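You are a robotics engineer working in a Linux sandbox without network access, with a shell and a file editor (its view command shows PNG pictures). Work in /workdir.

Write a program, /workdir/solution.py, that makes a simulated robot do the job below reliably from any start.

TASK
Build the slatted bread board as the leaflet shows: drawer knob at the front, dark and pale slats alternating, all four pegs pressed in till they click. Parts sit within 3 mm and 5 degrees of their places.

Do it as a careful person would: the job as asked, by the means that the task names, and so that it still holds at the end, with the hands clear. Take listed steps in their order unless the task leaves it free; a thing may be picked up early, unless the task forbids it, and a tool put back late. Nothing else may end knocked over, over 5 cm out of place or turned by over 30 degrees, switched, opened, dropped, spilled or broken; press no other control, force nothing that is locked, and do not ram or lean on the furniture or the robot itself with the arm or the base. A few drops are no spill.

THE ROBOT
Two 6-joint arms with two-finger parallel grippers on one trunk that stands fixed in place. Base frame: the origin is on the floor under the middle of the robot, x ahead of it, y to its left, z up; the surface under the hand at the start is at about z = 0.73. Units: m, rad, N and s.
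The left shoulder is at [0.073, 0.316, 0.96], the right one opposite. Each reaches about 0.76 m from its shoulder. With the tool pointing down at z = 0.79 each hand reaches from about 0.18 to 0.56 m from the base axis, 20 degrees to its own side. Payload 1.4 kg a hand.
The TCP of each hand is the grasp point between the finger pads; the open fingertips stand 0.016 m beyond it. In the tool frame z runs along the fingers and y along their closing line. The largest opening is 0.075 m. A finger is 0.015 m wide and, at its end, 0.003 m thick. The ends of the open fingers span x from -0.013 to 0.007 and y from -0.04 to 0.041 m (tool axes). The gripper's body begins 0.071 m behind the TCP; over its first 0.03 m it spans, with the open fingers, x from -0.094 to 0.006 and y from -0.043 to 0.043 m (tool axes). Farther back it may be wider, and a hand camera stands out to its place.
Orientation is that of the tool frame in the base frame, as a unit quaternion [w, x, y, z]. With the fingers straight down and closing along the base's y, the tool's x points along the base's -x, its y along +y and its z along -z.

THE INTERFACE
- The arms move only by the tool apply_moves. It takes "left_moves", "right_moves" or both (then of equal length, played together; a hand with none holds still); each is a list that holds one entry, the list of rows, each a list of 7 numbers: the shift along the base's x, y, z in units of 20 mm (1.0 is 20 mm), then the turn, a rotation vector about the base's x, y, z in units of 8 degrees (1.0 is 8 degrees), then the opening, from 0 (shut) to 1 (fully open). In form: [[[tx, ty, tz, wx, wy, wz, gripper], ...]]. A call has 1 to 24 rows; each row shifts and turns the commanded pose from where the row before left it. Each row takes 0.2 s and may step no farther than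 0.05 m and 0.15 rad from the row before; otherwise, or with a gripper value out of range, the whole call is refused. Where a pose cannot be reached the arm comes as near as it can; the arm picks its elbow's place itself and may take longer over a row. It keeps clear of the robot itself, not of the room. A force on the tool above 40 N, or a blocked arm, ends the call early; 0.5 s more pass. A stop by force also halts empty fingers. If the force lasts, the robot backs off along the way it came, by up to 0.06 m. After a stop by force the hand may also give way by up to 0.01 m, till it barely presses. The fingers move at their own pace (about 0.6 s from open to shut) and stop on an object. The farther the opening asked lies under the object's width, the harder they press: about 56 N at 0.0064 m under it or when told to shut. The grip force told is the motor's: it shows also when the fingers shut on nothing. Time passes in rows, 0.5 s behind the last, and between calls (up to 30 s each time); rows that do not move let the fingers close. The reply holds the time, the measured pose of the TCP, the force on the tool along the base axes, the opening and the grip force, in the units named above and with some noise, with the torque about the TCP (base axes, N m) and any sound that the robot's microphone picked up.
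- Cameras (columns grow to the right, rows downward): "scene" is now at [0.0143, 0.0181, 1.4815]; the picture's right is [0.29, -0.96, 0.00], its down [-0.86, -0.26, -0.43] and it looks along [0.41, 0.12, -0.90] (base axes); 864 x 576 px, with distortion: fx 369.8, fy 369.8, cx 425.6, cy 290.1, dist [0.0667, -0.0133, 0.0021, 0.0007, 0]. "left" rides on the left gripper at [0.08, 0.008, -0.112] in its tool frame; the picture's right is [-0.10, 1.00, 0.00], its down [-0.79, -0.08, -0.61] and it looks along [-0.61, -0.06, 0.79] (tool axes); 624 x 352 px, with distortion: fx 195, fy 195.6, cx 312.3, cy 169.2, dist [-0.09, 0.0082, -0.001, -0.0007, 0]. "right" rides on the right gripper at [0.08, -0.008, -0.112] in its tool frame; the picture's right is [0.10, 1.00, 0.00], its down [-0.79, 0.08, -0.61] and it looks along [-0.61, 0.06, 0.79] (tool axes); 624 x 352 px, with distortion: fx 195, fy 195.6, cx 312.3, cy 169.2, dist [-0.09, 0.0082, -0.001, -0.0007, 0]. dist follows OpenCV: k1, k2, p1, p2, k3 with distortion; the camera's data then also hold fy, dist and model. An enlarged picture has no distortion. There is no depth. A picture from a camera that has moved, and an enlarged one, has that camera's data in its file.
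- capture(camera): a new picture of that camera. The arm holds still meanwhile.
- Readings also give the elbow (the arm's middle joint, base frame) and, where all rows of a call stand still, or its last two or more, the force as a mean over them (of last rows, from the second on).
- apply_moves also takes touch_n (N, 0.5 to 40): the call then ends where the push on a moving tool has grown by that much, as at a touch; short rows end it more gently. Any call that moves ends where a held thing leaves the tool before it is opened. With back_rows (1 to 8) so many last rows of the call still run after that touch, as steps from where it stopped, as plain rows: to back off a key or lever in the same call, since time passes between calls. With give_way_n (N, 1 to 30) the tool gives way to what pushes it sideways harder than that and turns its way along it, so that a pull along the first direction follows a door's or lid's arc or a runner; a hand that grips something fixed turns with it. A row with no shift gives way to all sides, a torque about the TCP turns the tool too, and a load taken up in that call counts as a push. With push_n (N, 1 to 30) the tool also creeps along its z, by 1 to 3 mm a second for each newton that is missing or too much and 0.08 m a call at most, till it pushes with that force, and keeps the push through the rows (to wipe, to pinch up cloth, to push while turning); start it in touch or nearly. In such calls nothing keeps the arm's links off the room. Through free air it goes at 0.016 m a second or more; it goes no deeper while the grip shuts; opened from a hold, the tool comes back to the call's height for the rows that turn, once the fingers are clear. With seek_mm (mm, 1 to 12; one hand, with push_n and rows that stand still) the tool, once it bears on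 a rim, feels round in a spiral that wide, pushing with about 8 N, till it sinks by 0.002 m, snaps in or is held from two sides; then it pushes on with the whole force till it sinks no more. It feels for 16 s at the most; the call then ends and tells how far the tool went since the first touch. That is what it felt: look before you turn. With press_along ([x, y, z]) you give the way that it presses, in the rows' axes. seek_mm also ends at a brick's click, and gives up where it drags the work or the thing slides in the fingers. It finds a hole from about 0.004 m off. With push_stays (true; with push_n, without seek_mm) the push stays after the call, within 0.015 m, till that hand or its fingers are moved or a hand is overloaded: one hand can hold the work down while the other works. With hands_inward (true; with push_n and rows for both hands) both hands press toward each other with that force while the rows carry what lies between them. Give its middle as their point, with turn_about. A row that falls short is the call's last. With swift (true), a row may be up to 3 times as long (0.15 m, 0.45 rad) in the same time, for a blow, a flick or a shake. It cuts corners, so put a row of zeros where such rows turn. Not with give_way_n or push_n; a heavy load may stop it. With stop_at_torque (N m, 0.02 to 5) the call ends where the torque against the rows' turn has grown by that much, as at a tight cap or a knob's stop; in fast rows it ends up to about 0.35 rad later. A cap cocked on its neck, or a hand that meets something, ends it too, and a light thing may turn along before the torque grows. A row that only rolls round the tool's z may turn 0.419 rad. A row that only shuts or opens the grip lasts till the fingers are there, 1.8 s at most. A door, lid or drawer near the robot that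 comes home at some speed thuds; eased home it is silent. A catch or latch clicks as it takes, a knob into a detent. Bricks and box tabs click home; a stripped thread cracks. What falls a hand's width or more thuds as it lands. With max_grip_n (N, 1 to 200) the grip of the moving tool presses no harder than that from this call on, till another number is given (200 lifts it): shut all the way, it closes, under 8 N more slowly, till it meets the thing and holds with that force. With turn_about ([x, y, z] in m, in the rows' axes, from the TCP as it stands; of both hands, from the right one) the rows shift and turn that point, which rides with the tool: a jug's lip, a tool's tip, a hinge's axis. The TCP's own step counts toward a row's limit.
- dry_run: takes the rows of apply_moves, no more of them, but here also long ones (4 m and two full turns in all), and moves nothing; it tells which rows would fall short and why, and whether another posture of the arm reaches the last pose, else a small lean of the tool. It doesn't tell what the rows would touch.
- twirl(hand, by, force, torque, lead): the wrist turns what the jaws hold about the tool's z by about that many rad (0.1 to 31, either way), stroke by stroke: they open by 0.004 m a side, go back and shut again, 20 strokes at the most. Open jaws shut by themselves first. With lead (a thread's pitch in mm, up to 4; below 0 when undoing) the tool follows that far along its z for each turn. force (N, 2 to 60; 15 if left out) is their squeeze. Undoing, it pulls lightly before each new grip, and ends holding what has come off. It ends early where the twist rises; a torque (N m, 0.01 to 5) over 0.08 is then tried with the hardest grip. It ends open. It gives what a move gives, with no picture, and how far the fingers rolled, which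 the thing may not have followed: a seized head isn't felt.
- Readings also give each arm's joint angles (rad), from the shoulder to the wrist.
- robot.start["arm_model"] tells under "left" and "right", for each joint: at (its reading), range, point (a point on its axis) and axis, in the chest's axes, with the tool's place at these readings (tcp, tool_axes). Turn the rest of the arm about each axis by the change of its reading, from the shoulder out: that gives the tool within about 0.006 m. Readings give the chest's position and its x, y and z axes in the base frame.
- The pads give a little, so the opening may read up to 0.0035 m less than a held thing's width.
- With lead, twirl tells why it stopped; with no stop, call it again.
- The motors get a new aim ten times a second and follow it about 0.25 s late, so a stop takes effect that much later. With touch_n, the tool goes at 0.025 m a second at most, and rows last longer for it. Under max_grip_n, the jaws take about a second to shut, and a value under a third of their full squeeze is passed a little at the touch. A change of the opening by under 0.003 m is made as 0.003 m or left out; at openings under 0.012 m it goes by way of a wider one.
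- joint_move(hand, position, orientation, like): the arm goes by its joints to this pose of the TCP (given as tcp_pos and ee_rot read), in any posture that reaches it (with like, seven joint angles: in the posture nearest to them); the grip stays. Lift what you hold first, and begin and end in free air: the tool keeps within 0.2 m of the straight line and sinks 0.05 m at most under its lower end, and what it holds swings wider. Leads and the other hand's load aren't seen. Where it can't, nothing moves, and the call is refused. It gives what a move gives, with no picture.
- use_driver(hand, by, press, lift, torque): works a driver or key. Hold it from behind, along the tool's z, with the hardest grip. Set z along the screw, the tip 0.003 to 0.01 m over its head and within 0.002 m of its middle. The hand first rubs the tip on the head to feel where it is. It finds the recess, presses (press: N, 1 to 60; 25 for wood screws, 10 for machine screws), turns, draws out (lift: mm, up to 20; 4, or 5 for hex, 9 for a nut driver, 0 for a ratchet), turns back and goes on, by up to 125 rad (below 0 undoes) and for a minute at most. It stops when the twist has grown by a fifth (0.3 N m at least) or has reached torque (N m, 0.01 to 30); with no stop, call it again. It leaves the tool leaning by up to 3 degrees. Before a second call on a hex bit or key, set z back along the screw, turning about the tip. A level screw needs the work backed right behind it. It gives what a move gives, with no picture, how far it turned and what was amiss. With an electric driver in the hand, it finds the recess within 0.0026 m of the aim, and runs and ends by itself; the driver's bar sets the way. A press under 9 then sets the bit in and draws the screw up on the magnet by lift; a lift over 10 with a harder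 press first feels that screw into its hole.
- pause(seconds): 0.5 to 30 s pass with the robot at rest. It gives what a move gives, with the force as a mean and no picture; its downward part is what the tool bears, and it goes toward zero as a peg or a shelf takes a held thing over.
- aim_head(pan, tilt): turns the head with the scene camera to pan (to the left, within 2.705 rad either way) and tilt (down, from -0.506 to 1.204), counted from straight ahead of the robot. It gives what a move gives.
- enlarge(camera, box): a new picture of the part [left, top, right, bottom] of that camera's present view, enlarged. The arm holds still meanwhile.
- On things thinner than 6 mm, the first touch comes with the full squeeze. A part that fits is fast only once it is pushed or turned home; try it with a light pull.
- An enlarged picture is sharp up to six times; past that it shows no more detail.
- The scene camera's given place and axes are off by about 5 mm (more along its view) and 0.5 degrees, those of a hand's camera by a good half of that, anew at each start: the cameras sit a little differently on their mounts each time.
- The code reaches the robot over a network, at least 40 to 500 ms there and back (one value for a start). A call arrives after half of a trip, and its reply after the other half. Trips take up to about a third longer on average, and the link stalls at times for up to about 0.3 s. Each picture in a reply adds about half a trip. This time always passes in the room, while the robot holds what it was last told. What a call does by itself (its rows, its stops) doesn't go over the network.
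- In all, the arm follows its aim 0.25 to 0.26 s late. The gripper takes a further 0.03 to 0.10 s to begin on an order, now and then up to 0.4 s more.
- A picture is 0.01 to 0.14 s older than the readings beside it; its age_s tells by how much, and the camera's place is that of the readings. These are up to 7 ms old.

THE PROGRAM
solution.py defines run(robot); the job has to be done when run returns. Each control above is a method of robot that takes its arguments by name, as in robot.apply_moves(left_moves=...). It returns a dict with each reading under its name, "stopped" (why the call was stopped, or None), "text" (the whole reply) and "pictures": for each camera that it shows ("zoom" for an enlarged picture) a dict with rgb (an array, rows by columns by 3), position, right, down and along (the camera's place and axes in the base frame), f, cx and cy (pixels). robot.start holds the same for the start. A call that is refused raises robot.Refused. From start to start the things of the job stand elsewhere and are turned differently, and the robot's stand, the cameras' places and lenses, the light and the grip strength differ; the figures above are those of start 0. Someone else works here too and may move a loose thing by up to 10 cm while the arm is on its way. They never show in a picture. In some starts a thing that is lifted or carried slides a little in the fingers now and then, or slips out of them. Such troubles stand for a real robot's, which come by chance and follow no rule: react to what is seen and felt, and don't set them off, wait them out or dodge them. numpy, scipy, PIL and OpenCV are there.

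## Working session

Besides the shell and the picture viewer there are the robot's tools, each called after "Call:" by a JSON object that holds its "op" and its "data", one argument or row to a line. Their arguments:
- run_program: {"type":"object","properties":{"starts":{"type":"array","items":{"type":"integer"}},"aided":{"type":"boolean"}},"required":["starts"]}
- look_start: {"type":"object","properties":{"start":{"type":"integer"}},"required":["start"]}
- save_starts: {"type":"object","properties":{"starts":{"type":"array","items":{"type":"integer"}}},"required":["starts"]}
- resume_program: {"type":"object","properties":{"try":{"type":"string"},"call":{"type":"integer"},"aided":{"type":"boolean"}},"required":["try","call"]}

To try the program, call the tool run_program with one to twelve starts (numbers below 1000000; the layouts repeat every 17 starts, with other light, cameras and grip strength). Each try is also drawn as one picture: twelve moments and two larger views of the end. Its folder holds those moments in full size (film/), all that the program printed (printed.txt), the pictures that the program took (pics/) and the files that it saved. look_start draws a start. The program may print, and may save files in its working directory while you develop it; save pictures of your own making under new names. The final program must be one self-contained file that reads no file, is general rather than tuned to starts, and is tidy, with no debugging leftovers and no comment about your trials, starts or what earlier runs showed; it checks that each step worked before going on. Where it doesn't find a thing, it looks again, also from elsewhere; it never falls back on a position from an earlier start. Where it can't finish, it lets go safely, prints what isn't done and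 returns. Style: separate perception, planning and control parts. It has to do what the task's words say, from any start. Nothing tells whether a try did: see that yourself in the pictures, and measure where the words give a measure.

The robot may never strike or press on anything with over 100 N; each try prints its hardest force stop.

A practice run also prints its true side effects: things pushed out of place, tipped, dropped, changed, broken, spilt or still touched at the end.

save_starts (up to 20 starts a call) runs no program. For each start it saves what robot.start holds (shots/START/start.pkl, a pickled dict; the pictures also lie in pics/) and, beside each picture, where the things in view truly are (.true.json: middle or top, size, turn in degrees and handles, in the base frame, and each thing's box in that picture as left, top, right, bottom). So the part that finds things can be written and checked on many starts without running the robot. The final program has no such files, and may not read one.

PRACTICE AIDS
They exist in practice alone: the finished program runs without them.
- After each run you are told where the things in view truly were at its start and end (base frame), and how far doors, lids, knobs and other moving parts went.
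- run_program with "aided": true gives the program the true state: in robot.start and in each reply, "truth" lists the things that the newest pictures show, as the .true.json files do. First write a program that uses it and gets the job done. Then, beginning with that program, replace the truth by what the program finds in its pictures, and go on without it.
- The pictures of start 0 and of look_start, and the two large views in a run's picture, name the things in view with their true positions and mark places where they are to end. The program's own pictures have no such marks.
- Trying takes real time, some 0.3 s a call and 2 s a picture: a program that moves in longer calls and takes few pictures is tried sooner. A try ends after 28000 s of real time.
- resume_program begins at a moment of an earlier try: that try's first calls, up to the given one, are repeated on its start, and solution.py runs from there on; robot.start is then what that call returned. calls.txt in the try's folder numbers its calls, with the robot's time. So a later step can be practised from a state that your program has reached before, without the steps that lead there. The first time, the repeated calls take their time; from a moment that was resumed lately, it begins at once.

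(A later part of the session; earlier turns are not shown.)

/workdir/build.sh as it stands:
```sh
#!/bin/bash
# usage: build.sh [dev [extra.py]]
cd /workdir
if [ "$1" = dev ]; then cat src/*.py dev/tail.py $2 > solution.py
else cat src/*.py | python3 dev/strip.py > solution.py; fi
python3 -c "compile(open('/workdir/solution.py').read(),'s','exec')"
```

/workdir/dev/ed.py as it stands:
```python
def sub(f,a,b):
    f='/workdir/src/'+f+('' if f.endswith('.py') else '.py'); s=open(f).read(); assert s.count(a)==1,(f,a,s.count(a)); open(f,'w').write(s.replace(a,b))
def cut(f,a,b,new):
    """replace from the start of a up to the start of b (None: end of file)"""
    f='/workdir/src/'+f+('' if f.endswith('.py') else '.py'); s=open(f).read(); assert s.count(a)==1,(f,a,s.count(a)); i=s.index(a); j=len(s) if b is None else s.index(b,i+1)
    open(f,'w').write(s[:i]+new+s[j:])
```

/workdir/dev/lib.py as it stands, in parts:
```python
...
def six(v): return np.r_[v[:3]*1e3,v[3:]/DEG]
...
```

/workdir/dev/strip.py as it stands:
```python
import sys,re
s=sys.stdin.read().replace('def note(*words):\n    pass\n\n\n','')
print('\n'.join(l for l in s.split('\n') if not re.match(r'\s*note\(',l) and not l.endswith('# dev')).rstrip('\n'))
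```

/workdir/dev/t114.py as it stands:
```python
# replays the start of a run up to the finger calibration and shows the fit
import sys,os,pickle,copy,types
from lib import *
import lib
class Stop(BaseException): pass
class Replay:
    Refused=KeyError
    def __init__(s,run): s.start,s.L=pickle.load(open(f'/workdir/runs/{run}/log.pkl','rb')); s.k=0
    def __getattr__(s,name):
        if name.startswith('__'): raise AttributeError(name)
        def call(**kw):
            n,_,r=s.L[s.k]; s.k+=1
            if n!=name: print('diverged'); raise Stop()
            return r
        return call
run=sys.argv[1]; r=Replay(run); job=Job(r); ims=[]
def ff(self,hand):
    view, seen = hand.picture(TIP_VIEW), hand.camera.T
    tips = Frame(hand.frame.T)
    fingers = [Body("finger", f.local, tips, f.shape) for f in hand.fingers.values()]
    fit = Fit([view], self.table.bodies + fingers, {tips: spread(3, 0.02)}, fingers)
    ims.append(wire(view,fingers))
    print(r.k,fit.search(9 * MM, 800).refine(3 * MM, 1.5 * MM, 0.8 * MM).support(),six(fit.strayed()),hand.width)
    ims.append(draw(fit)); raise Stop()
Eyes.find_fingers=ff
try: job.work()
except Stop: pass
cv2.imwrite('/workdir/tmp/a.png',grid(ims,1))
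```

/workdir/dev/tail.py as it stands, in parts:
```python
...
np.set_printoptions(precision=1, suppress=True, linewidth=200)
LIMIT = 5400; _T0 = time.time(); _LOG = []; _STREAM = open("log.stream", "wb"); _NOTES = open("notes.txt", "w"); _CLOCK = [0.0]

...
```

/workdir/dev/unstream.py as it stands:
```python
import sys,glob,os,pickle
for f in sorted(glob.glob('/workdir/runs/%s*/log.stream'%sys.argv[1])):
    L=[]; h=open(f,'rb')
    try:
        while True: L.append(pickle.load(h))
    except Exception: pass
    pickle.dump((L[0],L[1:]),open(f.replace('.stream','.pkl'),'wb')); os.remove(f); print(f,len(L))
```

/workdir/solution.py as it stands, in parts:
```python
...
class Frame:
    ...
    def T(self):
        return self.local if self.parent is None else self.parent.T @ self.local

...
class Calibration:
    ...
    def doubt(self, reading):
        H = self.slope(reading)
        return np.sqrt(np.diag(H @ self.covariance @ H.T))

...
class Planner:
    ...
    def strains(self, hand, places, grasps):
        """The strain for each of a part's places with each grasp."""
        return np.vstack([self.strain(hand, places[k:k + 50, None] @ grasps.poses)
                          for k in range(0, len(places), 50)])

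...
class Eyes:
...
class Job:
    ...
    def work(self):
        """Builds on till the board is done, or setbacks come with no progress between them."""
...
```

Call:
{"op": "resume_program", "data": {
  "try": "019_start160",
  "call": 265,
  "aided": true
}}

```text
start 160: the program ran to its end; ended at 556 s after 99 calls; force stops 0; side effects: none; picture: runs/020_start160/film.png
truly, at the start (base frame, m): bread board base middle [0.503, 0.141, 0.741], turned -90.0 degrees; notched rail middle [0.398, -0.052, 0.755], turned -90.0 degrees; notched rail middle [0.398, -0.118, 0.755], turned -90.0 degrees; back rail middle [0.606, 0.483, 0.755], turned -90.0 degrees; crumb drawer middle [0.398, -0.25, 0.755], turned -90.0 degrees; dark slat middle [0.316, 0.483, 0.752], turned -90.0 degrees; pale slat middle [0.48, 0.483, 0.752], turned -90.0 degrees; dark slat middle [0.357, 0.483, 0.752], turned -90.0 degrees; pale slat middle [0.398, 0.483, 0.752], turned -90.0 degrees; dark slat middle [0.439, 0.483, 0.752], turned -90.0 degrees; pale slat middle [0.562, 0.483, 0.752], turned -90.0 degrees; dark slat middle [0.521, 0.483, 0.752], turned -90.0 degrees; keeper strip middle [0.544, -0.18, 0.75], turned 0.0 degrees; keeper strip middle [0.594, -0.18, 0.75], turned 0.0 degrees; locking peg middle [0.338, 0.323, 0.769], turned -90.0 degrees; locking peg middle [0.422, 0.314, 0.744], turned 49.0 degrees
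truly, at the end (base frame, m): bread board base middle [0.396, 0.127, 0.741], turned -89.0 degrees; notched rail middle [0.397, 0.038, 0.761], turned 91.0 degrees; notched rail middle [0.394, 0.215, 0.761], turned -89.0 degrees; back rail middle [0.497, 0.13, 0.761], turned 91.0 degrees; crumb drawer middle [0.377, 0.126, 0.761], turned -88.0 degrees; dark slat middle [0.474, 0.128, 0.772], turned 91.0 degrees; pale slat middle [0.395, 0.127, 0.772], turned 91.0 degrees; dark slat middle [0.422, 0.128, 0.772], turned 91.0 degrees; pale slat middle [0.448, 0.128, 0.772], turned 91.0 degrees; dark slat middle [0.369, 0.127, 0.772], turned 91.0 degrees; pale slat middle [0.344, 0.126, 0.772], turned -89.0 degrees; dark slat middle [0.317, 0.126, 0.772], turned -89.0 degrees; keeper strip middle [0.544, -0.18, 0.75], turned 0.0 degrees; keeper strip middle [0.594, -0.18, 0.75], turned 0.0 degrees; locking peg middle [0.338, 0.323, 0.769], turned -90.0 degrees; locking peg middle [0.421, 0.315, 0.744], turned 116.0 degrees
11 real 447
```

```bash
cd /workdir && head -32 runs/020_start160/notes.txt | cut -c1-140; cp -r src bak/src_020; ./build.sh; awk 'length>112' solution.py | head; ./build.sh dev; sed -i 's/^LIMIT = 5400/LIMIT = 4500/' dev/tail.py; ./build.sh dev; tail -8 solution.py
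```

```text
4 0 try 0.85
4 0 try 0.85
4 0 board 0.85 [-1.  -0.1  0.   0.   0.  -0.1] [-1.  -0.1 -0.1]
4 0 check drawer 0.77 [-0.3  0.   0.2]
4 0 check dark 0.99 [-4.2  0.1  2. ]
4 0 perched? 0.98 [-0.3 -0.  -0.  -0.  -0.  -0.3]
4 0 perched? 0.91 [-0.6  1.6 -0.   0.  -0.   4. ]
4 0 perched? 0.87 [ 3.5  1.3 -0.   0.  -0.   1.9]
4 0 check dark 0.98 [-0.4  0.9  0.1]
4 0 check dark 0.98 [0.2 1.5 0.1]
4 0 check dark 0.98 [-0.3 -1.3  0.1]
4 0 MOVE dark slat 7 left 0.04 0 False w 12.00 p 0.00
6 399 seen dark 0.97 0.97 [-0.2 -0.2 -0.6 -0.2 -0.8  0.1]
8 401 seen dark 0.97 0.97 [-0.2 -0.  -0.3 -0.  -0.  -0. ]
10 404 shut 11.10 [ 0.4  0.2 -0.2  0.1  0.  -0.2]
12 406 held 0.94 [18] [ 0.2  0.  -0.  -0.1  0.2  0.4]
14 408 seen base 0.78 0.78 [-0.   0.5  0.   0.   0.   0.2]
15 408 second [   0.8 1018. ] [-0.1 -0.5  2.3]
15 408 held 0.68 [20 36] [-0.3 -0.2  0.   0.1  0.1 -0. ]
15 408 slid? 0.80 [25 36] [-0.9 -0.4 -0.   1.   0.   0.1]
17 411 seen base 0.82 0.82 [ 0.  -0.1 -0.  -0.  -0.  -0. ]
18 411 second [  0.8 971. ] [-0.2 -0.4  2.5]
18 411 held 0.83 [36 24] [-0.3 -0.1 -0.1  0.1  0.  -0. ]
20 415 aimed [0.1 0.1 0.7 0.3 0.1 0.3]
22 423 felt [-0.2 -0.3 -0.4 -0.3 -0.3 -1.3]
23 423 held 0.83 [18] [-0.   0.1 -0.  -0.  -0.3 -0. ]
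23 423 gate 2.30 [ 0.5 -1.3 -1.1  0.5 -1.3 -1.6  0.5 -1.3 -1.6]
27 431 try 0.81
27 431 try 0.81
27 431 board 0.81 [ 0.  -0.7  0.   0.   0.  -0.3] [ 0.  -0.3 -0.2]
27 431 check drawer 0.68 [-0.3  0.3  0.4]
27 431 check dark 0.98 [-0.4  1.2 -0.1]
        there = np.array([self.strains(hand, rests, first) + pick for hand, (pick, _) in zip(self.hands, picks)])
    finally:
        print("done", len(job.done), "clicked", len(job.clicked), "real %.0f" % (time.time() - t0), "MB", resource.getrusage(resource.RUSAGE_SELF).ru_maxrss // 1024)


def DEV(job):
    if not job.work(): job.give_up()

PATIENCE = 4
```

```bash
cd /workdir/dev && cat > _e.py <<'E'
from ed import *
sub('40_plan','''        there = np.array([self.strains(hand, rests, first) + pick for hand, (pick, _) in zip(self.hands, picks)])
''','''        there = np.array([self.strains(hand, rests, first) + pick[0] for hand, pick in zip(self.hands, picks)])
''')
E
python3 _e.py; cd ..; ./build.sh; awk 'length>112' solution.py; rm -rf bak/src_020; cp -r src bak/src_021; ./build.sh dev; cd dev; cat > t121.py <<'E'
# the first calibration with the new code, on logged pictures
import sys
exec(open('t114.py').read().split('run=sys.argv')[0])
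lib.note=lambda *w: print('  ',*[np.round(x,2) if isinstance(x,(float,np.ndarray)) else x for x in w])
r=Replay(sys.argv[1]); job=Job(r); ff=Eyes.find_fingers
def g(self,hand):
    ff(self,hand); print(hand.calibrated,six(hand.model.doubt(hand.reading)),hand.frame.T[:3,3]); raise Stop()
Eyes.find_fingers=g
try: job.work()
except Stop: pass
E
python3 t121.py 019_start158 & python3 t121.py 019_start157; wait; ps aux | grep "python" | grep -v grep | wc -l
```

```text
   MOVE left rail left 0.78 0 False w 24.0 p 10.0
   fingers left 0.98 [-1.82 -0.83 -3.79]
True [0.38 0.37 0.27 0.05 0.12 0.05] [0.42 0.24 0.87]
   MOVE right rail right 6.69 0 True w 24.0 p 0.0
   fingers right 0.92 [ 9.3  -5.67 -7.7 ]
diverged
1
```

Call:
{"op": "run_program", "data": {
  "starts": [164,165,166,167,168,169,170,171,172,173,174,175],
  "aided": true
}}

```text
start 164: the program ran to its end; ended at 1024 s after 679 calls; force stops 0; side effects: none; picture: runs/021_start164/film.png
truly, at the start (base frame, m): bread board base middle [0.453, -0.024, 0.741], turned -93.0 degrees; notched rail middle [0.323, -0.205, 0.755], turned -90.0 degrees; notched rail middle [0.323, -0.271, 0.755], turned -90.0 degrees; back rail middle [0.548, 0.32, 0.755], turned -90.0 degrees; crumb drawer middle [0.317, -0.397, 0.755], turned 92.0 degrees; dark slat middle [0.258, 0.32, 0.752], turned -90.0 degrees; pale slat middle [0.422, 0.32, 0.752], turned -90.0 degrees; dark slat middle [0.299, 0.32, 0.752], turned -90.0 degrees; pale slat middle [0.34, 0.32, 0.752], turned -90.0 degrees; dark slat middle [0.381, 0.32, 0.752], turned -90.0 degrees; pale slat middle [0.504, 0.32, 0.752], turned -90.0 degrees; dark slat middle [0.463, 0.32, 0.752], turned -90.0 degrees; keeper strip middle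 [0.47, -0.332, 0.75], turned 0.0 degrees; keeper strip middle [0.52, -0.332, 0.75], turned 0.0 degrees; locking peg middle [0.28, 0.16, 0.769], turned -90.0 degrees; locking peg middle [0.35, 0.16, 0.769], turned -90.0 degrees
truly, at the end (base frame, m): bread board base middle [0.392, -0.032, 0.741], turned -91.0 degrees; notched rail middle [0.394, 0.056, 0.761], turned -92.0 degrees; notched rail middle [0.389, -0.12, 0.761], turned 89.0 degrees; back rail middle [0.494, -0.035, 0.761], turned 89.0 degrees; crumb drawer middle [0.375, -0.032, 0.761], turned -91.0 degrees; dark slat middle [0.469, -0.034, 0.772], turned 89.0 degrees; pale slat middle [0.392, -0.032, 0.772], turned -92.0 degrees; dark slat middle [0.418, -0.032, 0.772], turned -91.0 degrees; pale slat middle [0.444, -0.033, 0.772], turned -91.0 degrees; dark slat middle [0.366, -0.031, 0.772], turned -91.0 degrees; pale slat middle [0.34, -0.031, 0.772], turned -91.0 degrees; dark slat middle [0.314, -0.03, 0.772], turned -91.0 degrees; keeper strip middle [0.39, -0.12, 0.782], turned -91.0 degrees; keeper strip middle [0.394, 0.056, 0.783], turned 88.0 degrees; locking peg middle [0.492, 0.054, 0.768], turned -162.0 degrees; locking peg middle [0.487, -0.122, 0.768], turned -93.0 degrees
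done 17 clicked 4 real 3739 MB 203

start 165: the program ran to its end; ended at 977 s after 644 calls; force stops 0; side effects: none; picture: runs/021_start165/film.png
truly, at the start (base frame, m): bread board base middle [0.46, 0.079, 0.741], turned -94.0 degrees; notched rail middle [0.329, -0.097, 0.755], turned -90.0 degrees; notched rail middle [0.329, -0.163, 0.755], turned -90.0 degrees; back rail middle [0.548, 0.42, 0.755], turned -90.0 degrees; crumb drawer middle [0.328, -0.295, 0.755], turned -90.0 degrees; dark slat middle [0.258, 0.42, 0.752], turned -90.0 degrees; pale slat middle [0.422, 0.42, 0.752], turned -90.0 degrees; dark slat middle [0.299, 0.42, 0.752], turned -90.0 degrees; pale slat middle [0.34, 0.42, 0.752], turned -90.0 degrees; dark slat middle [0.381, 0.42, 0.752], turned -90.0 degrees; pale slat middle [0.504, 0.42, 0.752], turned -90.0 degrees; dark slat middle [0.463, 0.42, 0.752], turned -90.0 degrees; keeper strip middle [0.475, -0.226, 0.75], turned 0.0 degrees; keeper strip middle [0.525, -0.226, 0.75], turned 0.0 degrees; locking peg middle [0.28, 0.26, 0.769], turned -90.0 degrees; locking peg middle [0.359, 0.28, 0.744], turned 136.0 degrees
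truly, at the end (base frame, m): bread board base middle [0.392, 0.072, 0.741], turned -89.0 degrees; notched rail middle [0.394, -0.016, 0.761], turned 91.0 degrees; notched rail middle [0.389, 0.16, 0.761], turned -89.0 degrees; back rail middle [0.494, 0.074, 0.761], turned 91.0 degrees; crumb drawer middle [0.373, 0.071, 0.761], turned -88.0 degrees; dark slat middle [0.47, 0.074, 0.772], turned 91.0 degrees; pale slat middle [0.392, 0.072, 0.772], turned -89.0 degrees; dark slat middle [0.418, 0.073, 0.772], turned 91.0 degrees; pale slat middle [0.444, 0.073, 0.772], turned 92.0 degrees; dark slat middle [0.366, 0.071, 0.772], turned 92.0 degrees; pale slat middle [0.34, 0.071, 0.772], turned -88.0 degrees; dark slat middle [0.314, 0.071, 0.772], turned -88.0 degrees; keeper strip middle [0.394, -0.016, 0.782], turned -89.0 degrees; keeper strip middle [0.389, 0.16, 0.782], turned 91.0 degrees; locking peg middle [0.492, -0.013, 0.768], turned 180.0 degrees; locking peg middle [0.292, 0.158, 0.769], turned 60.0 degrees
done 17 clicked 4 real 3528 MB 202

start 166: the program ran to its end; ended at 952 s after 467 calls; force stops 0; side effects: none; picture: runs/021_start166/film.png
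truly, at the start (base frame, m): bread board base middle [0.544, -0.02, 0.741], turned -82.0 degrees; notched rail middle [0.431, -0.205, 0.755], turned -86.0 degrees; notched rail middle [0.435, -0.271, 0.755], turned -86.0 degrees; back rail middle [0.649, 0.331, 0.755], turned -89.0 degrees; crumb drawer middle [0.444, -0.403, 0.755], turned -86.0 degrees; dark slat middle [0.359, 0.325, 0.752], turned -89.0 degrees; pale slat middle [0.523, 0.329, 0.752], turned -89.0 degrees; dark slat middle [0.4, 0.326, 0.752], turned -89.0 degrees; pale slat middle [0.441, 0.327, 0.752], turned -89.0 degrees; dark slat middle [0.482, 0.328, 0.752], turned -89.0 degrees; pale slat middle [0.605, 0.33, 0.752], turned -89.0 degrees; dark slat middle [0.564, 0.329, 0.752], turned -89.0 degrees; keeper strip middle [0.585, -0.323, 0.75], turned 4.0 degrees; keeper strip middle [0.635, -0.32, 0.75], turned 4.0 degrees; locking peg middle [0.385, 0.165, 0.769], turned -89.0 degrees; locking peg middle [0.455, 0.167, 0.769], turned -89.0 degrees
truly, at the end (base frame, m): bread board base middle [0.411, -0.157, 0.741], turned -106.0 degrees; notched rail middle [0.386, -0.242, 0.761], turned 74.0 degrees; notched rail middle [0.435, -0.073, 0.761], turned -106.0 degrees; back rail middle [0.509, -0.186, 0.761], turned 74.0 degrees; crumb drawer middle [0.394, -0.152, 0.761], turned -106.0 degrees; dark slat middle [0.486, -0.178, 0.772], turned -106.0 degrees; pale slat middle [0.411, -0.157, 0.772], turned -106.0 degrees; dark slat middle [0.436, -0.164, 0.772], turned -106.0 degrees; pale slat middle [0.461, -0.172, 0.772], turned 74.0 degrees; dark slat middle [0.386, -0.149, 0.772], turned -106.0 degrees; pale slat middle [0.535, 0.138, 0.744], turned 179.0 degrees; dark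 slat middle [0.336, -0.135, 0.772], turned 74.0 degrees; keeper strip middle [0.575, -0.434, 0.75], turned 5.0 degrees; keeper strip middle [0.625, -0.429, 0.75], turned 5.0 degrees; locking peg middle [0.385, 0.165, 0.769], turned -89.0 degrees; locking peg middle [0.455, 0.166, 0.769], turned -86.0 degrees
Stopped, because no way was found to fit the pale slat 2. Not done: pale slat 2, right keeper, left keeper, back right peg, back left peg, front right peg, front left peg, pressing the back right peg, pressing the back left peg, pressing the front right peg, pressing the front left peg.
done 10 clicked 0 real 3147 MB 204

start 167: the program ran to its end; ended at 1012 s after 609 calls; force stops 0; side effects: none; picture: runs/021_start167/film.png
truly, at the start (base frame, m): bread board base middle [0.448, 0.069, 0.741], turned -94.0 degrees; notched rail middle [0.354, -0.09, 0.755], turned -91.0 degrees; notched rail middle [0.352, -0.156, 0.755], turned -91.0 degrees; back rail middle [0.546, 0.425, 0.755], turned -91.0 degrees; crumb drawer middle [0.349, -0.288, 0.755], turned -91.0 degrees; dark slat middle [0.256, 0.431, 0.752], turned -91.0 degrees; pale slat middle [0.42, 0.428, 0.752], turned -91.0 degrees; dark slat middle [0.297, 0.43, 0.752], turned -91.0 degrees; pale slat middle [0.338, 0.429, 0.752], turned -91.0 degrees; dark slat middle [0.379, 0.429, 0.752], turned -91.0 degrees; pale slat middle [0.502, 0.426, 0.752], turned -91.0 degrees; dark slat middle [0.461, 0.427, 0.752], turned -91.0 degrees; keeper strip middle [0.497, -0.221, 0.75], turned -1.0 degrees; keeper strip middle [0.547, -0.222, 0.75], turned -1.0 degrees; locking peg middle [0.275, 0.27, 0.769], turned -91.0 degrees; locking peg middle [0.345, 0.269, 0.769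], turned -91.0 degrees
truly, at the end (base frame, m): bread board base middle [0.403, 0.077, 0.741], turned -90.0 degrees; notched rail middle [0.402, 0.165, 0.761], turned -90.0 degrees; notched rail middle [0.403, -0.011, 0.761], turned 90.0 degrees; back rail middle [0.505, 0.078, 0.761], turned 90.0 degrees; crumb drawer middle [0.385, 0.078, 0.761], turned -90.0 degrees; dark slat middle [0.481, 0.077, 0.772], turned 90.0 degrees; pale slat middle [0.403, 0.077, 0.772], turned 90.0 degrees; dark slat middle [0.429, 0.076, 0.772], turned 90.0 degrees; pale slat middle [0.455, 0.078, 0.772], turned 90.0 degrees; dark slat middle [0.377, 0.076, 0.772], turned 90.0 degrees; pale slat middle [0.351, 0.077, 0.772], turned -90.0 degrees; dark slat middle [0.325, 0.076, 0.772], turned 90.0 degrees; keeper strip middle [0.403, -0.011, 0.782], turned -90.0 degrees; keeper strip middle [0.402, 0.165, 0.782], turned 90.0 degrees; locking peg middle [0.501, -0.011, 0.768], turned -40.0 degrees; locking peg middle [0.5, 0.165, 0.768], turned -131.0 degrees
done 17 clicked 4 real 3516 MB 202

start 168: the program ran to its end; ended at 1154 s after 654 calls; force stops 0; side effects: none; picture: runs/021_start168/film.png
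truly, at the start (base frame, m): bread board base middle [0.45, 0.031, 0.741], turned -92.0 degrees; notched rail middle [0.333, -0.147, 0.755], turned -92.0 degrees; notched rail middle [0.331, -0.213, 0.755], turned -92.0 degrees; back rail middle [0.546, 0.381, 0.755], turned -89.0 degrees; crumb drawer middle [0.327, -0.345, 0.755], turned -92.0 degrees; dark slat middle [0.256, 0.376, 0.752], turned -89.0 degrees; pale slat middle [0.42, 0.379, 0.752], turned -89.0 degrees; dark slat middle [0.297, 0.377, 0.752], turned -89.0 degrees; pale slat middle [0.338, 0.377, 0.752], turned -89.0 degrees; dark slat middle [0.379, 0.378, 0.752], turned -89.0 degrees; pale slat middle [0.502, 0.38, 0.752], turned -89.0 degrees; dark slat middle [0.461, 0.38, 0.752], turned -89.0 degrees; keeper strip middle [0.475, -0.28, 0.75], turned -2.0 degrees; keeper strip middle [0.525, -0.281, 0.75], turned -2.0 degrees; locking peg middle [0.28, 0.238, 0.744], turned -176.0 degrees; locking peg middle [0.351, 0.218, 0.769], turned -89.0 degrees
truly, at the end (base frame, m): bread board base middle [0.393, 0.025, 0.741], turned -90.0 degrees; notched rail middle [0.394, -0.063, 0.761], turned 90.0 degrees; notched rail middle [0.393, 0.114, 0.761], turned -90.0 degrees; back rail middle [0.495, 0.026, 0.761], turned 91.0 degrees; crumb drawer middle [0.374, 0.026, 0.761], turned -89.0 degrees; dark slat middle [0.419, 0.025, 0.772], turned 90.0 degrees; pale slat middle [0.394, 0.026, 0.772], turned -90.0 degrees; dark slat middle [0.471, 0.026, 0.772], turned 90.0 degrees; pale slat middle [0.445, 0.025, 0.772], turned -90.0 degrees; dark slat middle [0.368, 0.026, 0.772], turned -90.0 degrees; pale slat middle [0.341, 0.024, 0.772], turned -90.0 degrees; dark slat middle [0.315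, 0.025, 0.772], turned -89.0 degrees; keeper strip middle [0.394, -0.063, 0.782], turned 90.0 degrees; keeper strip middle [0.393, 0.113, 0.782], turned -89.0 degrees; locking peg middle [0.296, -0.063, 0.768], turned 31.0 degrees; locking peg middle [0.492, -0.062, 0.768], turned 101.0 degrees
done 17 clicked 4 real 4053 MB 205

start 169: the program ran to its end; ended at 1175 s after 728 calls; force stops 0; side effects: none; picture: runs/021_start169/film.png
truly, at the start (base frame, m): bread board base middle [0.433, 0.149, 0.741], turned -89.0 degrees; notched rail middle [0.33, -0.05, 0.755], turned -85.0 degrees; notched rail middle [0.336, -0.115, 0.755], turned -85.0 degrees; back rail middle [0.555, 0.481, 0.755], turned -91.0 degrees; crumb drawer middle [0.347, -0.247, 0.755], turned -85.0 degrees; dark slat middle [0.265, 0.485, 0.752], turned -91.0 degrees; pale slat middle [0.429, 0.483, 0.752], turned -91.0 degrees; dark slat middle [0.306, 0.485, 0.752], turned -91.0 degrees; pale slat middle [0.347, 0.484, 0.752], turned -91.0 degrees; dark slat middle [0.388, 0.484, 0.752], turned -91.0 degrees; pale slat middle [0.511, 0.482, 0.752], turned -91.0 degrees; dark slat middle [0.47, 0.482, 0.752], turned -91.0 degrees; keeper strip middle [0.486, -0.164, 0.75], turned 5.0 degrees; keeper strip middle [0.536, -0.16, 0.75], turned 5.0 degrees; locking peg middle [0.276, 0.345, 0.744], turned 7.0 degrees; locking peg middle [0.347, 0.303, 0.744], turned -2.0 degrees
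truly, at the end (base frame, m): bread board base middle [0.39, 0.13, 0.741], turned -88.0 degrees; notched rail middle [0.386, 0.219, 0.761], turned -88.0 degrees; notched rail middle [0.394, 0.042, 0.761], turned 92.0 degrees; back rail middle [0.493, 0.134, 0.761], turned 92.0 degrees; crumb drawer middle [0.373, 0.129, 0.761], turned -87.0 degrees; dark slat middle [0.468, 0.134, 0.772], turned 92.0 degrees; pale slat middle [0.391, 0.13, 0.772], turned 92.0 degrees; dark slat middle [0.416, 0.132, 0.772], turned 93.0 degrees; pale slat middle [0.442, 0.133, 0.772], turned 92.0 degrees; dark slat middle [0.364, 0.13, 0.772], turned 92.0 degrees; pale slat middle [0.338, 0.129, 0.772], turned 92.0 degrees; dark slat middle [0.312, 0.128, 0.772], turned 92.0 degrees; keeper strip middle [0.394, 0.043, 0.782], turned -88.0 degrees; keeper strip middle [0.386, 0.218, 0.783], turned 92.0 degrees; locking peg middle [0.492, 0.047, 0.768], turned -139.0 degrees; locking peg middle [0.485, 0.222, 0.768], turned -95.0 degrees
done 17 clicked 4 real 4180 MB 203

start 170: the program ran to its end; ended at 1240 s after 633 calls; force stops 0; side effects: none; picture: runs/021_start170/film.png
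truly, at the start (base frame, m): bread board base middle [0.461, 0.191, 0.741], turned -89.0 degrees; notched rail middle [0.347, -0.002, 0.755], turned -92.0 degrees; notched rail middle [0.345, -0.068, 0.755], turned -92.0 degrees; back rail middle [0.548, 0.52, 0.755], turned -90.0 degrees; crumb drawer middle [0.34, -0.2, 0.755], turned -92.0 degrees; dark slat middle [0.258, 0.52, 0.752], turned -90.0 degrees; pale slat middle [0.422, 0.52, 0.752], turned -90.0 degrees; dark slat middle [0.299, 0.52, 0.752], turned -90.0 degrees; pale slat middle [0.34, 0.52, 0.752], turned -90.0 degrees; dark slat middle [0.381, 0.52, 0.752], turned -90.0 degrees; pale slat middle [0.504, 0.52, 0.752], turned -90.0 degrees; dark slat middle [0.463, 0.52, 0.752], turned -90.0 degrees; keeper strip middle [0.489, -0.135, 0.75], turned -2.0 degrees; keeper strip middle [0.539, -0.136, 0.75], turned -2.0 degrees; locking peg middle [0.28, 0.36, 0.769], turned -90.0 degrees; locking peg middle [0.35, 0.36, 0.769], turned -90.0 degrees
truly, at the end (base frame, m): bread board base middle [0.386, 0.169, 0.741], turned -89.0 degrees; notched rail middle [0.386, 0.258, 0.761], turned -89.0 degrees; notched rail middle [0.387, 0.081, 0.761], turned 90.0 degrees; back rail middle [0.489, 0.17, 0.761], turned 91.0 degrees; crumb drawer middle [0.369, 0.171, 0.761], turned -89.0 degrees; dark slat middle [0.465, 0.171, 0.772], turned -90.0 degrees; pale slat middle [0.386, 0.169, 0.772], turned 90.0 degrees; dark slat middle [0.412, 0.17, 0.772], turned 90.0 degrees; pale slat middle [0.439, 0.17, 0.772], turned -90.0 degrees; dark slat middle [0.36, 0.169, 0.772], turned 90.0 degrees; pale slat middle [0.334, 0.168, 0.772], turned 90.0 degrees; dark slat middle [0.308, 0.168, 0.772],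 turned 91.0 degrees; keeper strip middle [0.387, 0.081, 0.782], turned -89.0 degrees; keeper strip middle [0.386, 0.257, 0.782], turned 91.0 degrees; locking peg middle [0.485, 0.082, 0.768], turned -89.0 degrees; locking peg middle [0.484, 0.258, 0.768], turned -89.0 degrees
done 17 clicked 4 real 4061 MB 202

start 171: the program ran to its end; ended at 916 s after 602 calls; force stops 0; side effects: none; picture: runs/021_start171/film.png
truly, at the start (base frame, m): bread board base middle [0.452, 0.078, 0.741], turned -86.0 degrees; notched rail middle [0.262, 0.076, 0.747], turned 162.0 degrees; notched rail middle [0.361, -0.154, 0.755], turned -92.0 degrees; back rail middle [0.548, 0.42, 0.755], turned -90.0 degrees; crumb drawer middle [0.357, -0.285, 0.755], turned -92.0 degrees; dark slat middle [0.258, 0.42, 0.752], turned -90.0 degrees; pale slat middle [0.422, 0.42, 0.752], turned -90.0 degrees; dark slat middle [0.299, 0.42, 0.752], turned -90.0 degrees; pale slat middle [0.34, 0.42, 0.752], turned -90.0 degrees; dark slat middle [0.381, 0.42, 0.752], turned -90.0 degrees; pale slat middle [0.504, 0.42, 0.752], turned -90.0 degrees; dark slat middle [0.463, 0.42, 0.752], turned -90.0 degrees; keeper strip middle [0.506, -0.219, 0.75], turned -2.0 degrees; keeper strip middle [0.556, -0.221, 0.75], turned -2.0 degrees; locking peg middle [0.28, 0.26, 0.769], turned -90.0 degrees; locking peg middle [0.35, 0.26, 0.769], turned -90.0 degrees
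truly, at the end (base frame, m): bread board base middle [0.397, 0.077, 0.741], turned -89.0 degrees; notched rail middle [0.398, -0.011, 0.761], turned 91.0 degrees; notched rail middle [0.395, 0.165, 0.761], turned -89.0 degrees; back rail middle [0.499, 0.079, 0.761], turned 91.0 degrees; crumb drawer middle [0.38, 0.078, 0.761], turned -89.0 degrees; dark slat middle [0.475, 0.079, 0.772], turned 91.0 degrees; pale slat middle [0.397, 0.078, 0.772], turned 91.0 degrees; dark slat middle [0.423, 0.078, 0.772], turned 91.0 degrees; pale slat middle [0.449, 0.079, 0.772], turned 91.0 degrees; dark slat middle [0.37, 0.076, 0.772], turned 91.0 degrees; pale slat middle [0.344, 0.077, 0.772], turned -89.0 degrees; dark slat middle [0.319, 0.077, 0.772], turned -89.0 degrees; keeper strip middle [0.398, -0.01, 0.782], turned 91.0 degrees; keeper strip middle [0.395, 0.165, 0.782], turned 91.0 degrees; locking peg middle [0.496, -0.009, 0.768], turned -49.0 degrees; locking peg middle [0.493, 0.167, 0.768], turned -90.0 degrees
done 17 clicked 4 real 3401 MB 199

start 172: the program ran to its end; ended at 994 s after 639 calls; force stops 0; side effects: none; picture: runs/021_start172/film.png
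truly, at the start (base frame, m): bread board base middle [0.447, 0.026, 0.741], turned -90.0 degrees; notched rail middle [0.348, -0.138, 0.755], turned -90.0 degrees; notched rail middle [0.332, -0.212, 0.755], turned -90.0 degrees; back rail middle [0.548, 0.37, 0.755], turned -90.0 degrees; crumb drawer middle [0.332, -0.344, 0.755], turned -90.0 degrees; dark slat middle [0.258, 0.37, 0.752], turned -90.0 degrees; pale slat middle [0.422, 0.37, 0.752], turned -90.0 degrees; dark slat middle [0.299, 0.37, 0.752], turned -90.0 degrees; pale slat middle [0.34, 0.37, 0.752], turned -90.0 degrees; dark slat middle [0.381, 0.37, 0.752], turned -90.0 degrees; pale slat middle [0.504, 0.37, 0.752], turned -90.0 degrees; dark slat middle [0.463, 0.37, 0.752], turned -90.0 degrees; keeper strip middle [0.478, -0.274, 0.75], turned 0.0 degrees; keeper strip middle [0.528, -0.273, 0.75], turned 0.0 degrees; locking peg middle [0.262, 0.207, 0.744], turned -62.0 degrees; locking peg middle [0.35, 0.21, 0.769], turned -90.0 degrees
truly, at the end (base frame, m): bread board base middle [0.388, 0.023, 0.741], turned -89.0 degrees; notched rail middle [0.386, 0.111, 0.761], turned -89.0 degrees; notched rail middle [0.39, -0.065, 0.761], turned 91.0 degrees; back rail middle [0.49, 0.025, 0.761], turned 92.0 degrees; crumb drawer middle [0.37, 0.023, 0.761], turned -88.0 degrees; dark slat middle [0.414, 0.023, 0.772], turned 91.0 degrees; pale slat middle [0.388, 0.023, 0.772], turned -88.0 degrees; dark slat middle [0.466, 0.025, 0.772], turned 91.0 degrees; pale slat middle [0.44, 0.024, 0.772], turned -89.0 degrees; dark slat middle [0.362, 0.023, 0.772], turned -89.0 degrees; pale slat middle [0.336, 0.023, 0.772], turned -89.0 degrees; dark slat middle [0.31, 0.022, 0.772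], turned -89.0 degrees; keeper strip middle [0.389, -0.065, 0.782], turned -89.0 degrees; keeper strip middle [0.386, 0.111, 0.782], turned -89.0 degrees; locking peg middle [0.292, -0.067, 0.768], turned 55.0 degrees; locking peg middle [0.488, -0.063, 0.768], turned -98.0 degrees
done 17 clicked 4 real 3522 MB 206

start 173: the program ran to its end; ended at 924 s after 589 calls; force stops 0; side effects: none; picture: runs/021_start173/film.png
truly, at the start (base frame, m): bread board base middle [0.499, 0.033, 0.741], turned -92.0 degrees; notched rail middle [0.322, 0.014, 0.747], turned -164.0 degrees; notched rail middle [0.397, -0.228, 0.755], turned 91.0 degrees; back rail middle [0.598, 0.37, 0.755], turned -90.0 degrees; crumb drawer middle [0.402, -0.349, 0.755], turned -91.0 degrees; dark slat middle [0.308, 0.37, 0.752], turned -90.0 degrees; pale slat middle [0.472, 0.37, 0.752], turned -90.0 degrees; dark slat middle [0.349, 0.37, 0.752], turned -90.0 degrees; pale slat middle [0.39, 0.37, 0.752], turned -90.0 degrees; dark slat middle [0.431, 0.37, 0.752], turned -90.0 degrees; pale slat middle [0.554, 0.37, 0.752], turned -90.0 degrees; dark slat middle [0.513, 0.37, 0.752], turned -90.0 degrees; keeper strip middle [0.55, -0.281, 0.75], turned -1.0 degrees; keeper strip middle [0.6, -0.282, 0.75], turned -1.0 degrees; locking peg middle [0.33, 0.21, 0.769], turned -90.0 degrees; locking peg middle [0.4, 0.21, 0.769], turned -90.0 degrees
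truly, at the end (base frame, m): bread board base middle [0.382, 0.024, 0.741], turned -89.0 degrees; notched rail middle [0.384, -0.064, 0.761], turned 91.0 degrees; notched rail middle [0.38, 0.112, 0.761], turned -89.0 degrees; back rail middle [0.484, 0.025, 0.761], turned 91.0 degrees; crumb drawer middle [0.363, 0.024, 0.761], turned -89.0 degrees; dark slat middle [0.46, 0.026, 0.772], turned 91.0 degrees; pale slat middle [0.382, 0.023, 0.772], turned -89.0 degrees; dark slat middle [0.408, 0.024, 0.772], turned -89.0 degrees; pale slat middle [0.434, 0.024, 0.772], turned -89.0 degrees; dark slat middle [0.356, 0.023, 0.772], turned -89.0 degrees; pale slat middle [0.331, 0.022, 0.772], turned -89.0 degrees; dark slat middle [0.304, 0.023, 0.772], turned -89.0 degrees; keeper strip middle [0.384, -0.064, 0.782], turned 91.0 degrees; keeper strip middle [0.381, 0.112, 0.782], turned 91.0 degrees; locking peg middle [0.482, -0.063, 0.768], turned -138.0 degrees; locking peg middle [0.479, 0.113, 0.768], turned -149.0 degrees
done 17 clicked 4 real 3323 MB 201

start 174: the program ran to its end; ended at 880 s after 617 calls; force stops 0; side effects: none; picture: runs/021_start174/film.png
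truly, at the start (base frame, m): bread board base middle [0.502, 0.183, 0.741], turned -89.0 degrees; notched rail middle [0.289, 0.087, 0.753], turned 3.0 degrees; notched rail middle [0.401, -0.052, 0.755], turned -91.0 degrees; back rail middle [0.598, 0.52, 0.755], turned -90.0 degrees; crumb drawer middle [0.377, -0.19, 0.755], turned -70.0 degrees; dark slat middle [0.308, 0.52, 0.752], turned -90.0 degrees; pale slat middle [0.478, 0.568, 0.751], turned -95.0 degrees; dark slat middle [0.349, 0.52, 0.752], turned -90.0 degrees; pale slat middle [0.39, 0.52, 0.752], turned -90.0 degrees; dark slat middle [0.431, 0.52, 0.752], turned -90.0 degrees; pale slat middle [0.554, 0.52, 0.752], turned -90.0 degrees; dark slat middle [0.513, 0.52, 0.752], turned -90.0 degrees; keeper strip middle [0.546, -0.117, 0.75], turned -1.0 degrees; keeper strip middle [0.596, -0.118, 0.75], turned -1.0 degrees; locking peg middle [0.33, 0.36, 0.769], turned -90.0 degrees; locking peg middle [0.4, 0.36, 0.769], turned -90.0 degrees
truly, at the end (base frame, m): bread board base middle [0.393, 0.178, 0.741], turned -90.0 degrees; notched rail middle [0.393, 0.089, 0.761], turned 91.0 degrees; notched rail middle [0.392, 0.266, 0.761], turned -90.0 degrees; back rail middle [0.495, 0.178, 0.761], turned 91.0 degrees; crumb drawer middle [0.376, 0.179, 0.761], turned -89.0 degrees; dark slat middle [0.471, 0.178, 0.772], turned -90.0 degrees; pale slat middle [0.393, 0.177, 0.772], turned 90.0 degrees; dark slat middle [0.419, 0.177, 0.772], turned -90.0 degrees; pale slat middle [0.445, 0.177, 0.772], turned -90.0 degrees; dark slat middle [0.367, 0.178, 0.772], turned -90.0 degrees; pale slat middle [0.341, 0.177, 0.772], turned -90.0 degrees; dark slat middle [0.315, 0.178, 0.772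], turned -89.0 degrees; keeper strip middle [0.393, 0.09, 0.782], turned -90.0 degrees; keeper strip middle [0.392, 0.266, 0.782], turned -89.0 degrees; locking peg middle [0.492, 0.09, 0.768], turned -59.0 degrees; locking peg middle [0.49, 0.266, 0.768], turned -90.0 degrees
done 17 clicked 4 real 3288 MB 196

start 175: the program ran to its end; ended at 1039 s after 699 calls; force stops 0; side effects: none; picture: runs/021_start175/film.png
truly, at the start (base frame, m): bread board base middle [0.482, 0.036, 0.741], turned -89.0 degrees; notched rail middle [0.383, -0.166, 0.755], turned -86.0 degrees; notched rail middle [0.388, -0.231, 0.755], turned -86.0 degrees; back rail middle [0.598, 0.37, 0.755], turned -90.0 degrees; crumb drawer middle [0.386, -0.355, 0.755], turned 91.0 degrees; dark slat middle [0.308, 0.37, 0.752], turned -90.0 degrees; pale slat middle [0.472, 0.37, 0.752], turned -90.0 degrees; dark slat middle [0.349, 0.37, 0.752], turned -90.0 degrees; pale slat middle [0.39, 0.37, 0.752], turned -90.0 degrees; dark slat middle [0.431, 0.37, 0.752], turned -90.0 degrees; pale slat middle [0.554, 0.37, 0.752], turned -90.0 degrees; dark slat middle [0.513, 0.37, 0.752], turned -90.0 degrees; keeper strip middle [0.538, -0.282, 0.75], turned 4.0 degrees; keeper strip middle [0.588, -0.278, 0.75], turned 4.0 degrees; locking peg middle [0.33, 0.21, 0.769], turned -90.0 degrees; locking peg middle [0.4, 0.21, 0.769], turned -90.0 degrees
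truly, at the end (base frame, m): bread board base middle [0.389, 0.015, 0.741], turned -86.0 degrees; notched rail middle [0.395, -0.073, 0.761], turned 94.0 degrees; notched rail middle [0.383, 0.103, 0.761], turned -86.0 degrees; back rail middle [0.49, 0.022, 0.761], turned 95.0 degrees; crumb drawer middle [0.37, 0.014, 0.761], turned -86.0 degrees; dark slat middle [0.467, 0.02, 0.772], turned 94.0 degrees; pale slat middle [0.389, 0.014, 0.772], turned -86.0 degrees; dark slat middle [0.415, 0.017, 0.772], turned -86.0 degrees; pale slat middle [0.441, 0.018, 0.772], turned -86.0 degrees; dark slat middle [0.363, 0.013, 0.772], turned -86.0 degrees; pale slat middle [0.336, 0.011, 0.772], turned -86.0 degrees; dark slat middle [0.311, 0.009, 0.772], turned -86.0 degrees; keeper strip middle [0.394, -0.073, 0.782], turned -86.0 degrees; keeper strip middle [0.383, 0.103, 0.782], turned -86.0 degrees; locking peg middle [0.492, -0.066, 0.768], turned 171.0 degrees; locking peg middle [0.48, 0.11, 0.768], turned -87.0 degrees
done 17 clicked 4 real 3684 MB 201
```

```bash
cd /workdir; (cd dev; python3 unstream.py 021 >/dev/null 2>&1); grep -H "SETBACK\|STOP" runs/021_*/notes.txt | cut -c6-150; echo; grep "MOVE\|DRAG\|board \|slid " runs/021_start166/notes.txt | cut -c1-130
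```

```text
021_start166/notes.txt:206 377 SETBACK the left camera doesn't show what it should
021_start166/notes.txt:213 394 STOP stopped in row 5 (left hand): the force on the tool changed by as much as was asked; the c
021_start166/notes.txt:441 896 SETBACK the pale didn't go in
021_start166/notes.txt:455 920 SETBACK no way was found to fit the pale slat 2
021_start166/notes.txt:459 920 SETBACK no way was found to fit the pale slat 2
021_start166/notes.txt:463 920 SETBACK no way was found to fit the pale slat 2
021_start166/notes.txt:467 920 SETBACK no way was found to fit the pale slat 2
021_start168/notes.txt:116 212 SETBACK a part isn't in its place
021_start169/notes.txt:252 426 SETBACK a part isn't in its place
021_start172/notes.txt:142 232 SETBACK the drawer isn't where it was

11 10 MOVE right rail right 9.21 0 True w 24.00 p 5.00
31 66 MOVE right rail right 1.72 0 False w 24.00 p 20.00
54 105 MOVE left rail right 5.09 0 False w 24.00 p 30.00
78 145 board 0.81 [-0.1  0.6  0.   0.  -0.  -0.1] [-0.3 -0.   0.1]
78 145 DRAG left 2.95 [ -11.  -145.7   -0.    -0.     0.    -5.9]
90 170 slid [ -11.6 -145.4   -0.    -0.     0.    -5.9] [ 0.2 -0.3 -0.3] [0.6 0.3 0.4] [-0.2  0.2  0.9]
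91 171 slid [ -13.3 -143.6   -0.1    0.     0.    -6.1] [-18.4   7.9   2.9] [-18.4 -39.1  -6.8] [2.3 0.1 0.1]
92 173 slid [ -12.7 -137.    -0.1    0.     0.    -6.5] [ 0.5 -3.3  1.3] [ 7.4 13.2  1. ] [-0.9  1.7  0.4]
93 175 slid [ -12.  -129.4   -0.1    0.     0.    -6.8] [-17.8   6.9   2. ] [-16.9 -30.4  -8.4] [ 3.7 -0.8  0.9]
94 176 slid [  -8.7 -117.3   -0.1    0.     0.    -6.5] [-2.5 -2.4 -1.1] [ 4.9  8.2 -1.7] [ 7.5 -1.5  3.8]
95 177 slid [  -5.8 -105.2   -0.1    0.     0.    -6.2] [ 1.1 -5.6 -1.4] [11.9 16.7 -0.4] [ 6.9 -1.8  1.9]
96 179 slid [ -3.1 -92.8  -0.1   0.    0.   -5.7] [-1.5 -4.  -0.7] [ 8.   9.4 -2. ] [ 7.2 -0.6  1.4]
97 180 slid [ -1.2 -79.8  -0.1   0.    0.   -4.9] [-6.1  1.4 -0.1] [-4.2 -3.2 -5.4] [ 6.7 -0.9  0.4]
98 181 slid [  0.8 -68.7  -0.1   0.    0.   -4.2] [-20.9   9.8   1.9] [-24.6 -39.3 -11.4] [ 6.1 -0.8  2.3]
99 183 slid [  3.  -55.7  -0.1   0.    0.   -3.4] [-12.2   4.5  -0.9] [-12.1 -17.4  -7.4] [ 7.9 -1.1  0.3]
100 184 slid [  4.6 -44.   -0.1   0.    0.   -2.8] [-4.3 -3.9 -1.1] [ 7.2  3.7 -2. ] [ 7.  -0.3  2.9]
101 185 slid [  5.1 -30.7  -0.1   0.    0.   -2. ] [-2.9 -3.  -0.5] [ 5.4  6.3 -2.3] [ 6.6 -1.   0.8]
102 187 slid [  5.2 -16.9  -0.1   0.    0.   -1.1] [ 2.4 -7.3 -3.2] [15.2 17.5  0.4] [ 5.4 -1.5  0.3]
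103 188 slid [ 3.  -8.2 -0.1  0.   0.  -0.8] [-15.9   5.7   2.9] [-16.6 -27.1  -9. ] [6.  0.7 1.9]
104 189 slid [ 1.4  1.8 -0.1  0.   0.  -0.1] [-8.4  1.8 -0.8] [-7.  -8.2 -6.6] [8.9 1.2 3.1]
109 198 board 0.73 [-1.   7.  -0.1  0.  -0.   1.2] [ -12.9 -140.4   -4.6]
109 198 MOVE back rail left 13.72 -22 False w 16.00 p 30.00
142 258 board 0.84 [ 0.4 -1.  -0.   0.   0.   0.1] [-0.2  0.   0.1]
142 258 MOVE drawer right 0.76 0 False w 8.80 p 10.00
174 313 board 0.95 [-1.2  0.3 -0.  -0.   0.  -0.1] [-0.2  0.6 -0.3]
174 313 MOVE dark slat 7 left 2.48 0 False w 12.00 p 20.00
196 357 MOVE dark slat 5 left 1.13 0 False w 12.00 p 15.00
220 401 board 0.93 [130.2  -2.4  -0.    0.    0.  -19.7] [131.4  -1.4 -19.8]
220 401 MOVE dark slat 5 left 7.47 0 True w 12.00 p 0.00
234 459 MOVE dark slat 5 right 0.29 0 False w 12.00 p 0.00
256 505 MOVE dark slat 3 left 4.76 0 False w 12.00 p 25.00
278 551 MOVE dark slat 1 left 4.64 -8 False w 12.00 p 15.00
304 608 board 0.82 [ 0.4 -1.1  0.   0.   0.   0.1] [-0.1  0.2 -0. ]
304 608 MOVE pale slat 6 left 7.53 0 True w 12.00 p 0.00
319 640 MOVE pale slat 6 right 0.31 0 False w 12.00 p 0.00
342 689 MOVE pale slat 4 left 7.69 0 True w 12.00 p 0.00
357 723 MOVE pale slat 4 right 0.33 0 False w 12.00 p 0.00
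380 771 MOVE pale slat 2 left 7.99 -15 False w 12.00 p 20.00
455 920 board 0.91 [-0.5 -2.2  0.   0.  -0.   0.5] [-0.5 -0.2  0. ]
459 920 board 0.91 [-0. -0.  0.  0.  0.  0.] [-0. -0.  0.]
463 920 board 0.92 [-0. -0.  0.  0.  0.  0.] [-0. -0.  0.]
467 920 board 0.91 [ 0. -0.  0.  0.  0.  0.] [ 0. -0.  0.]
```

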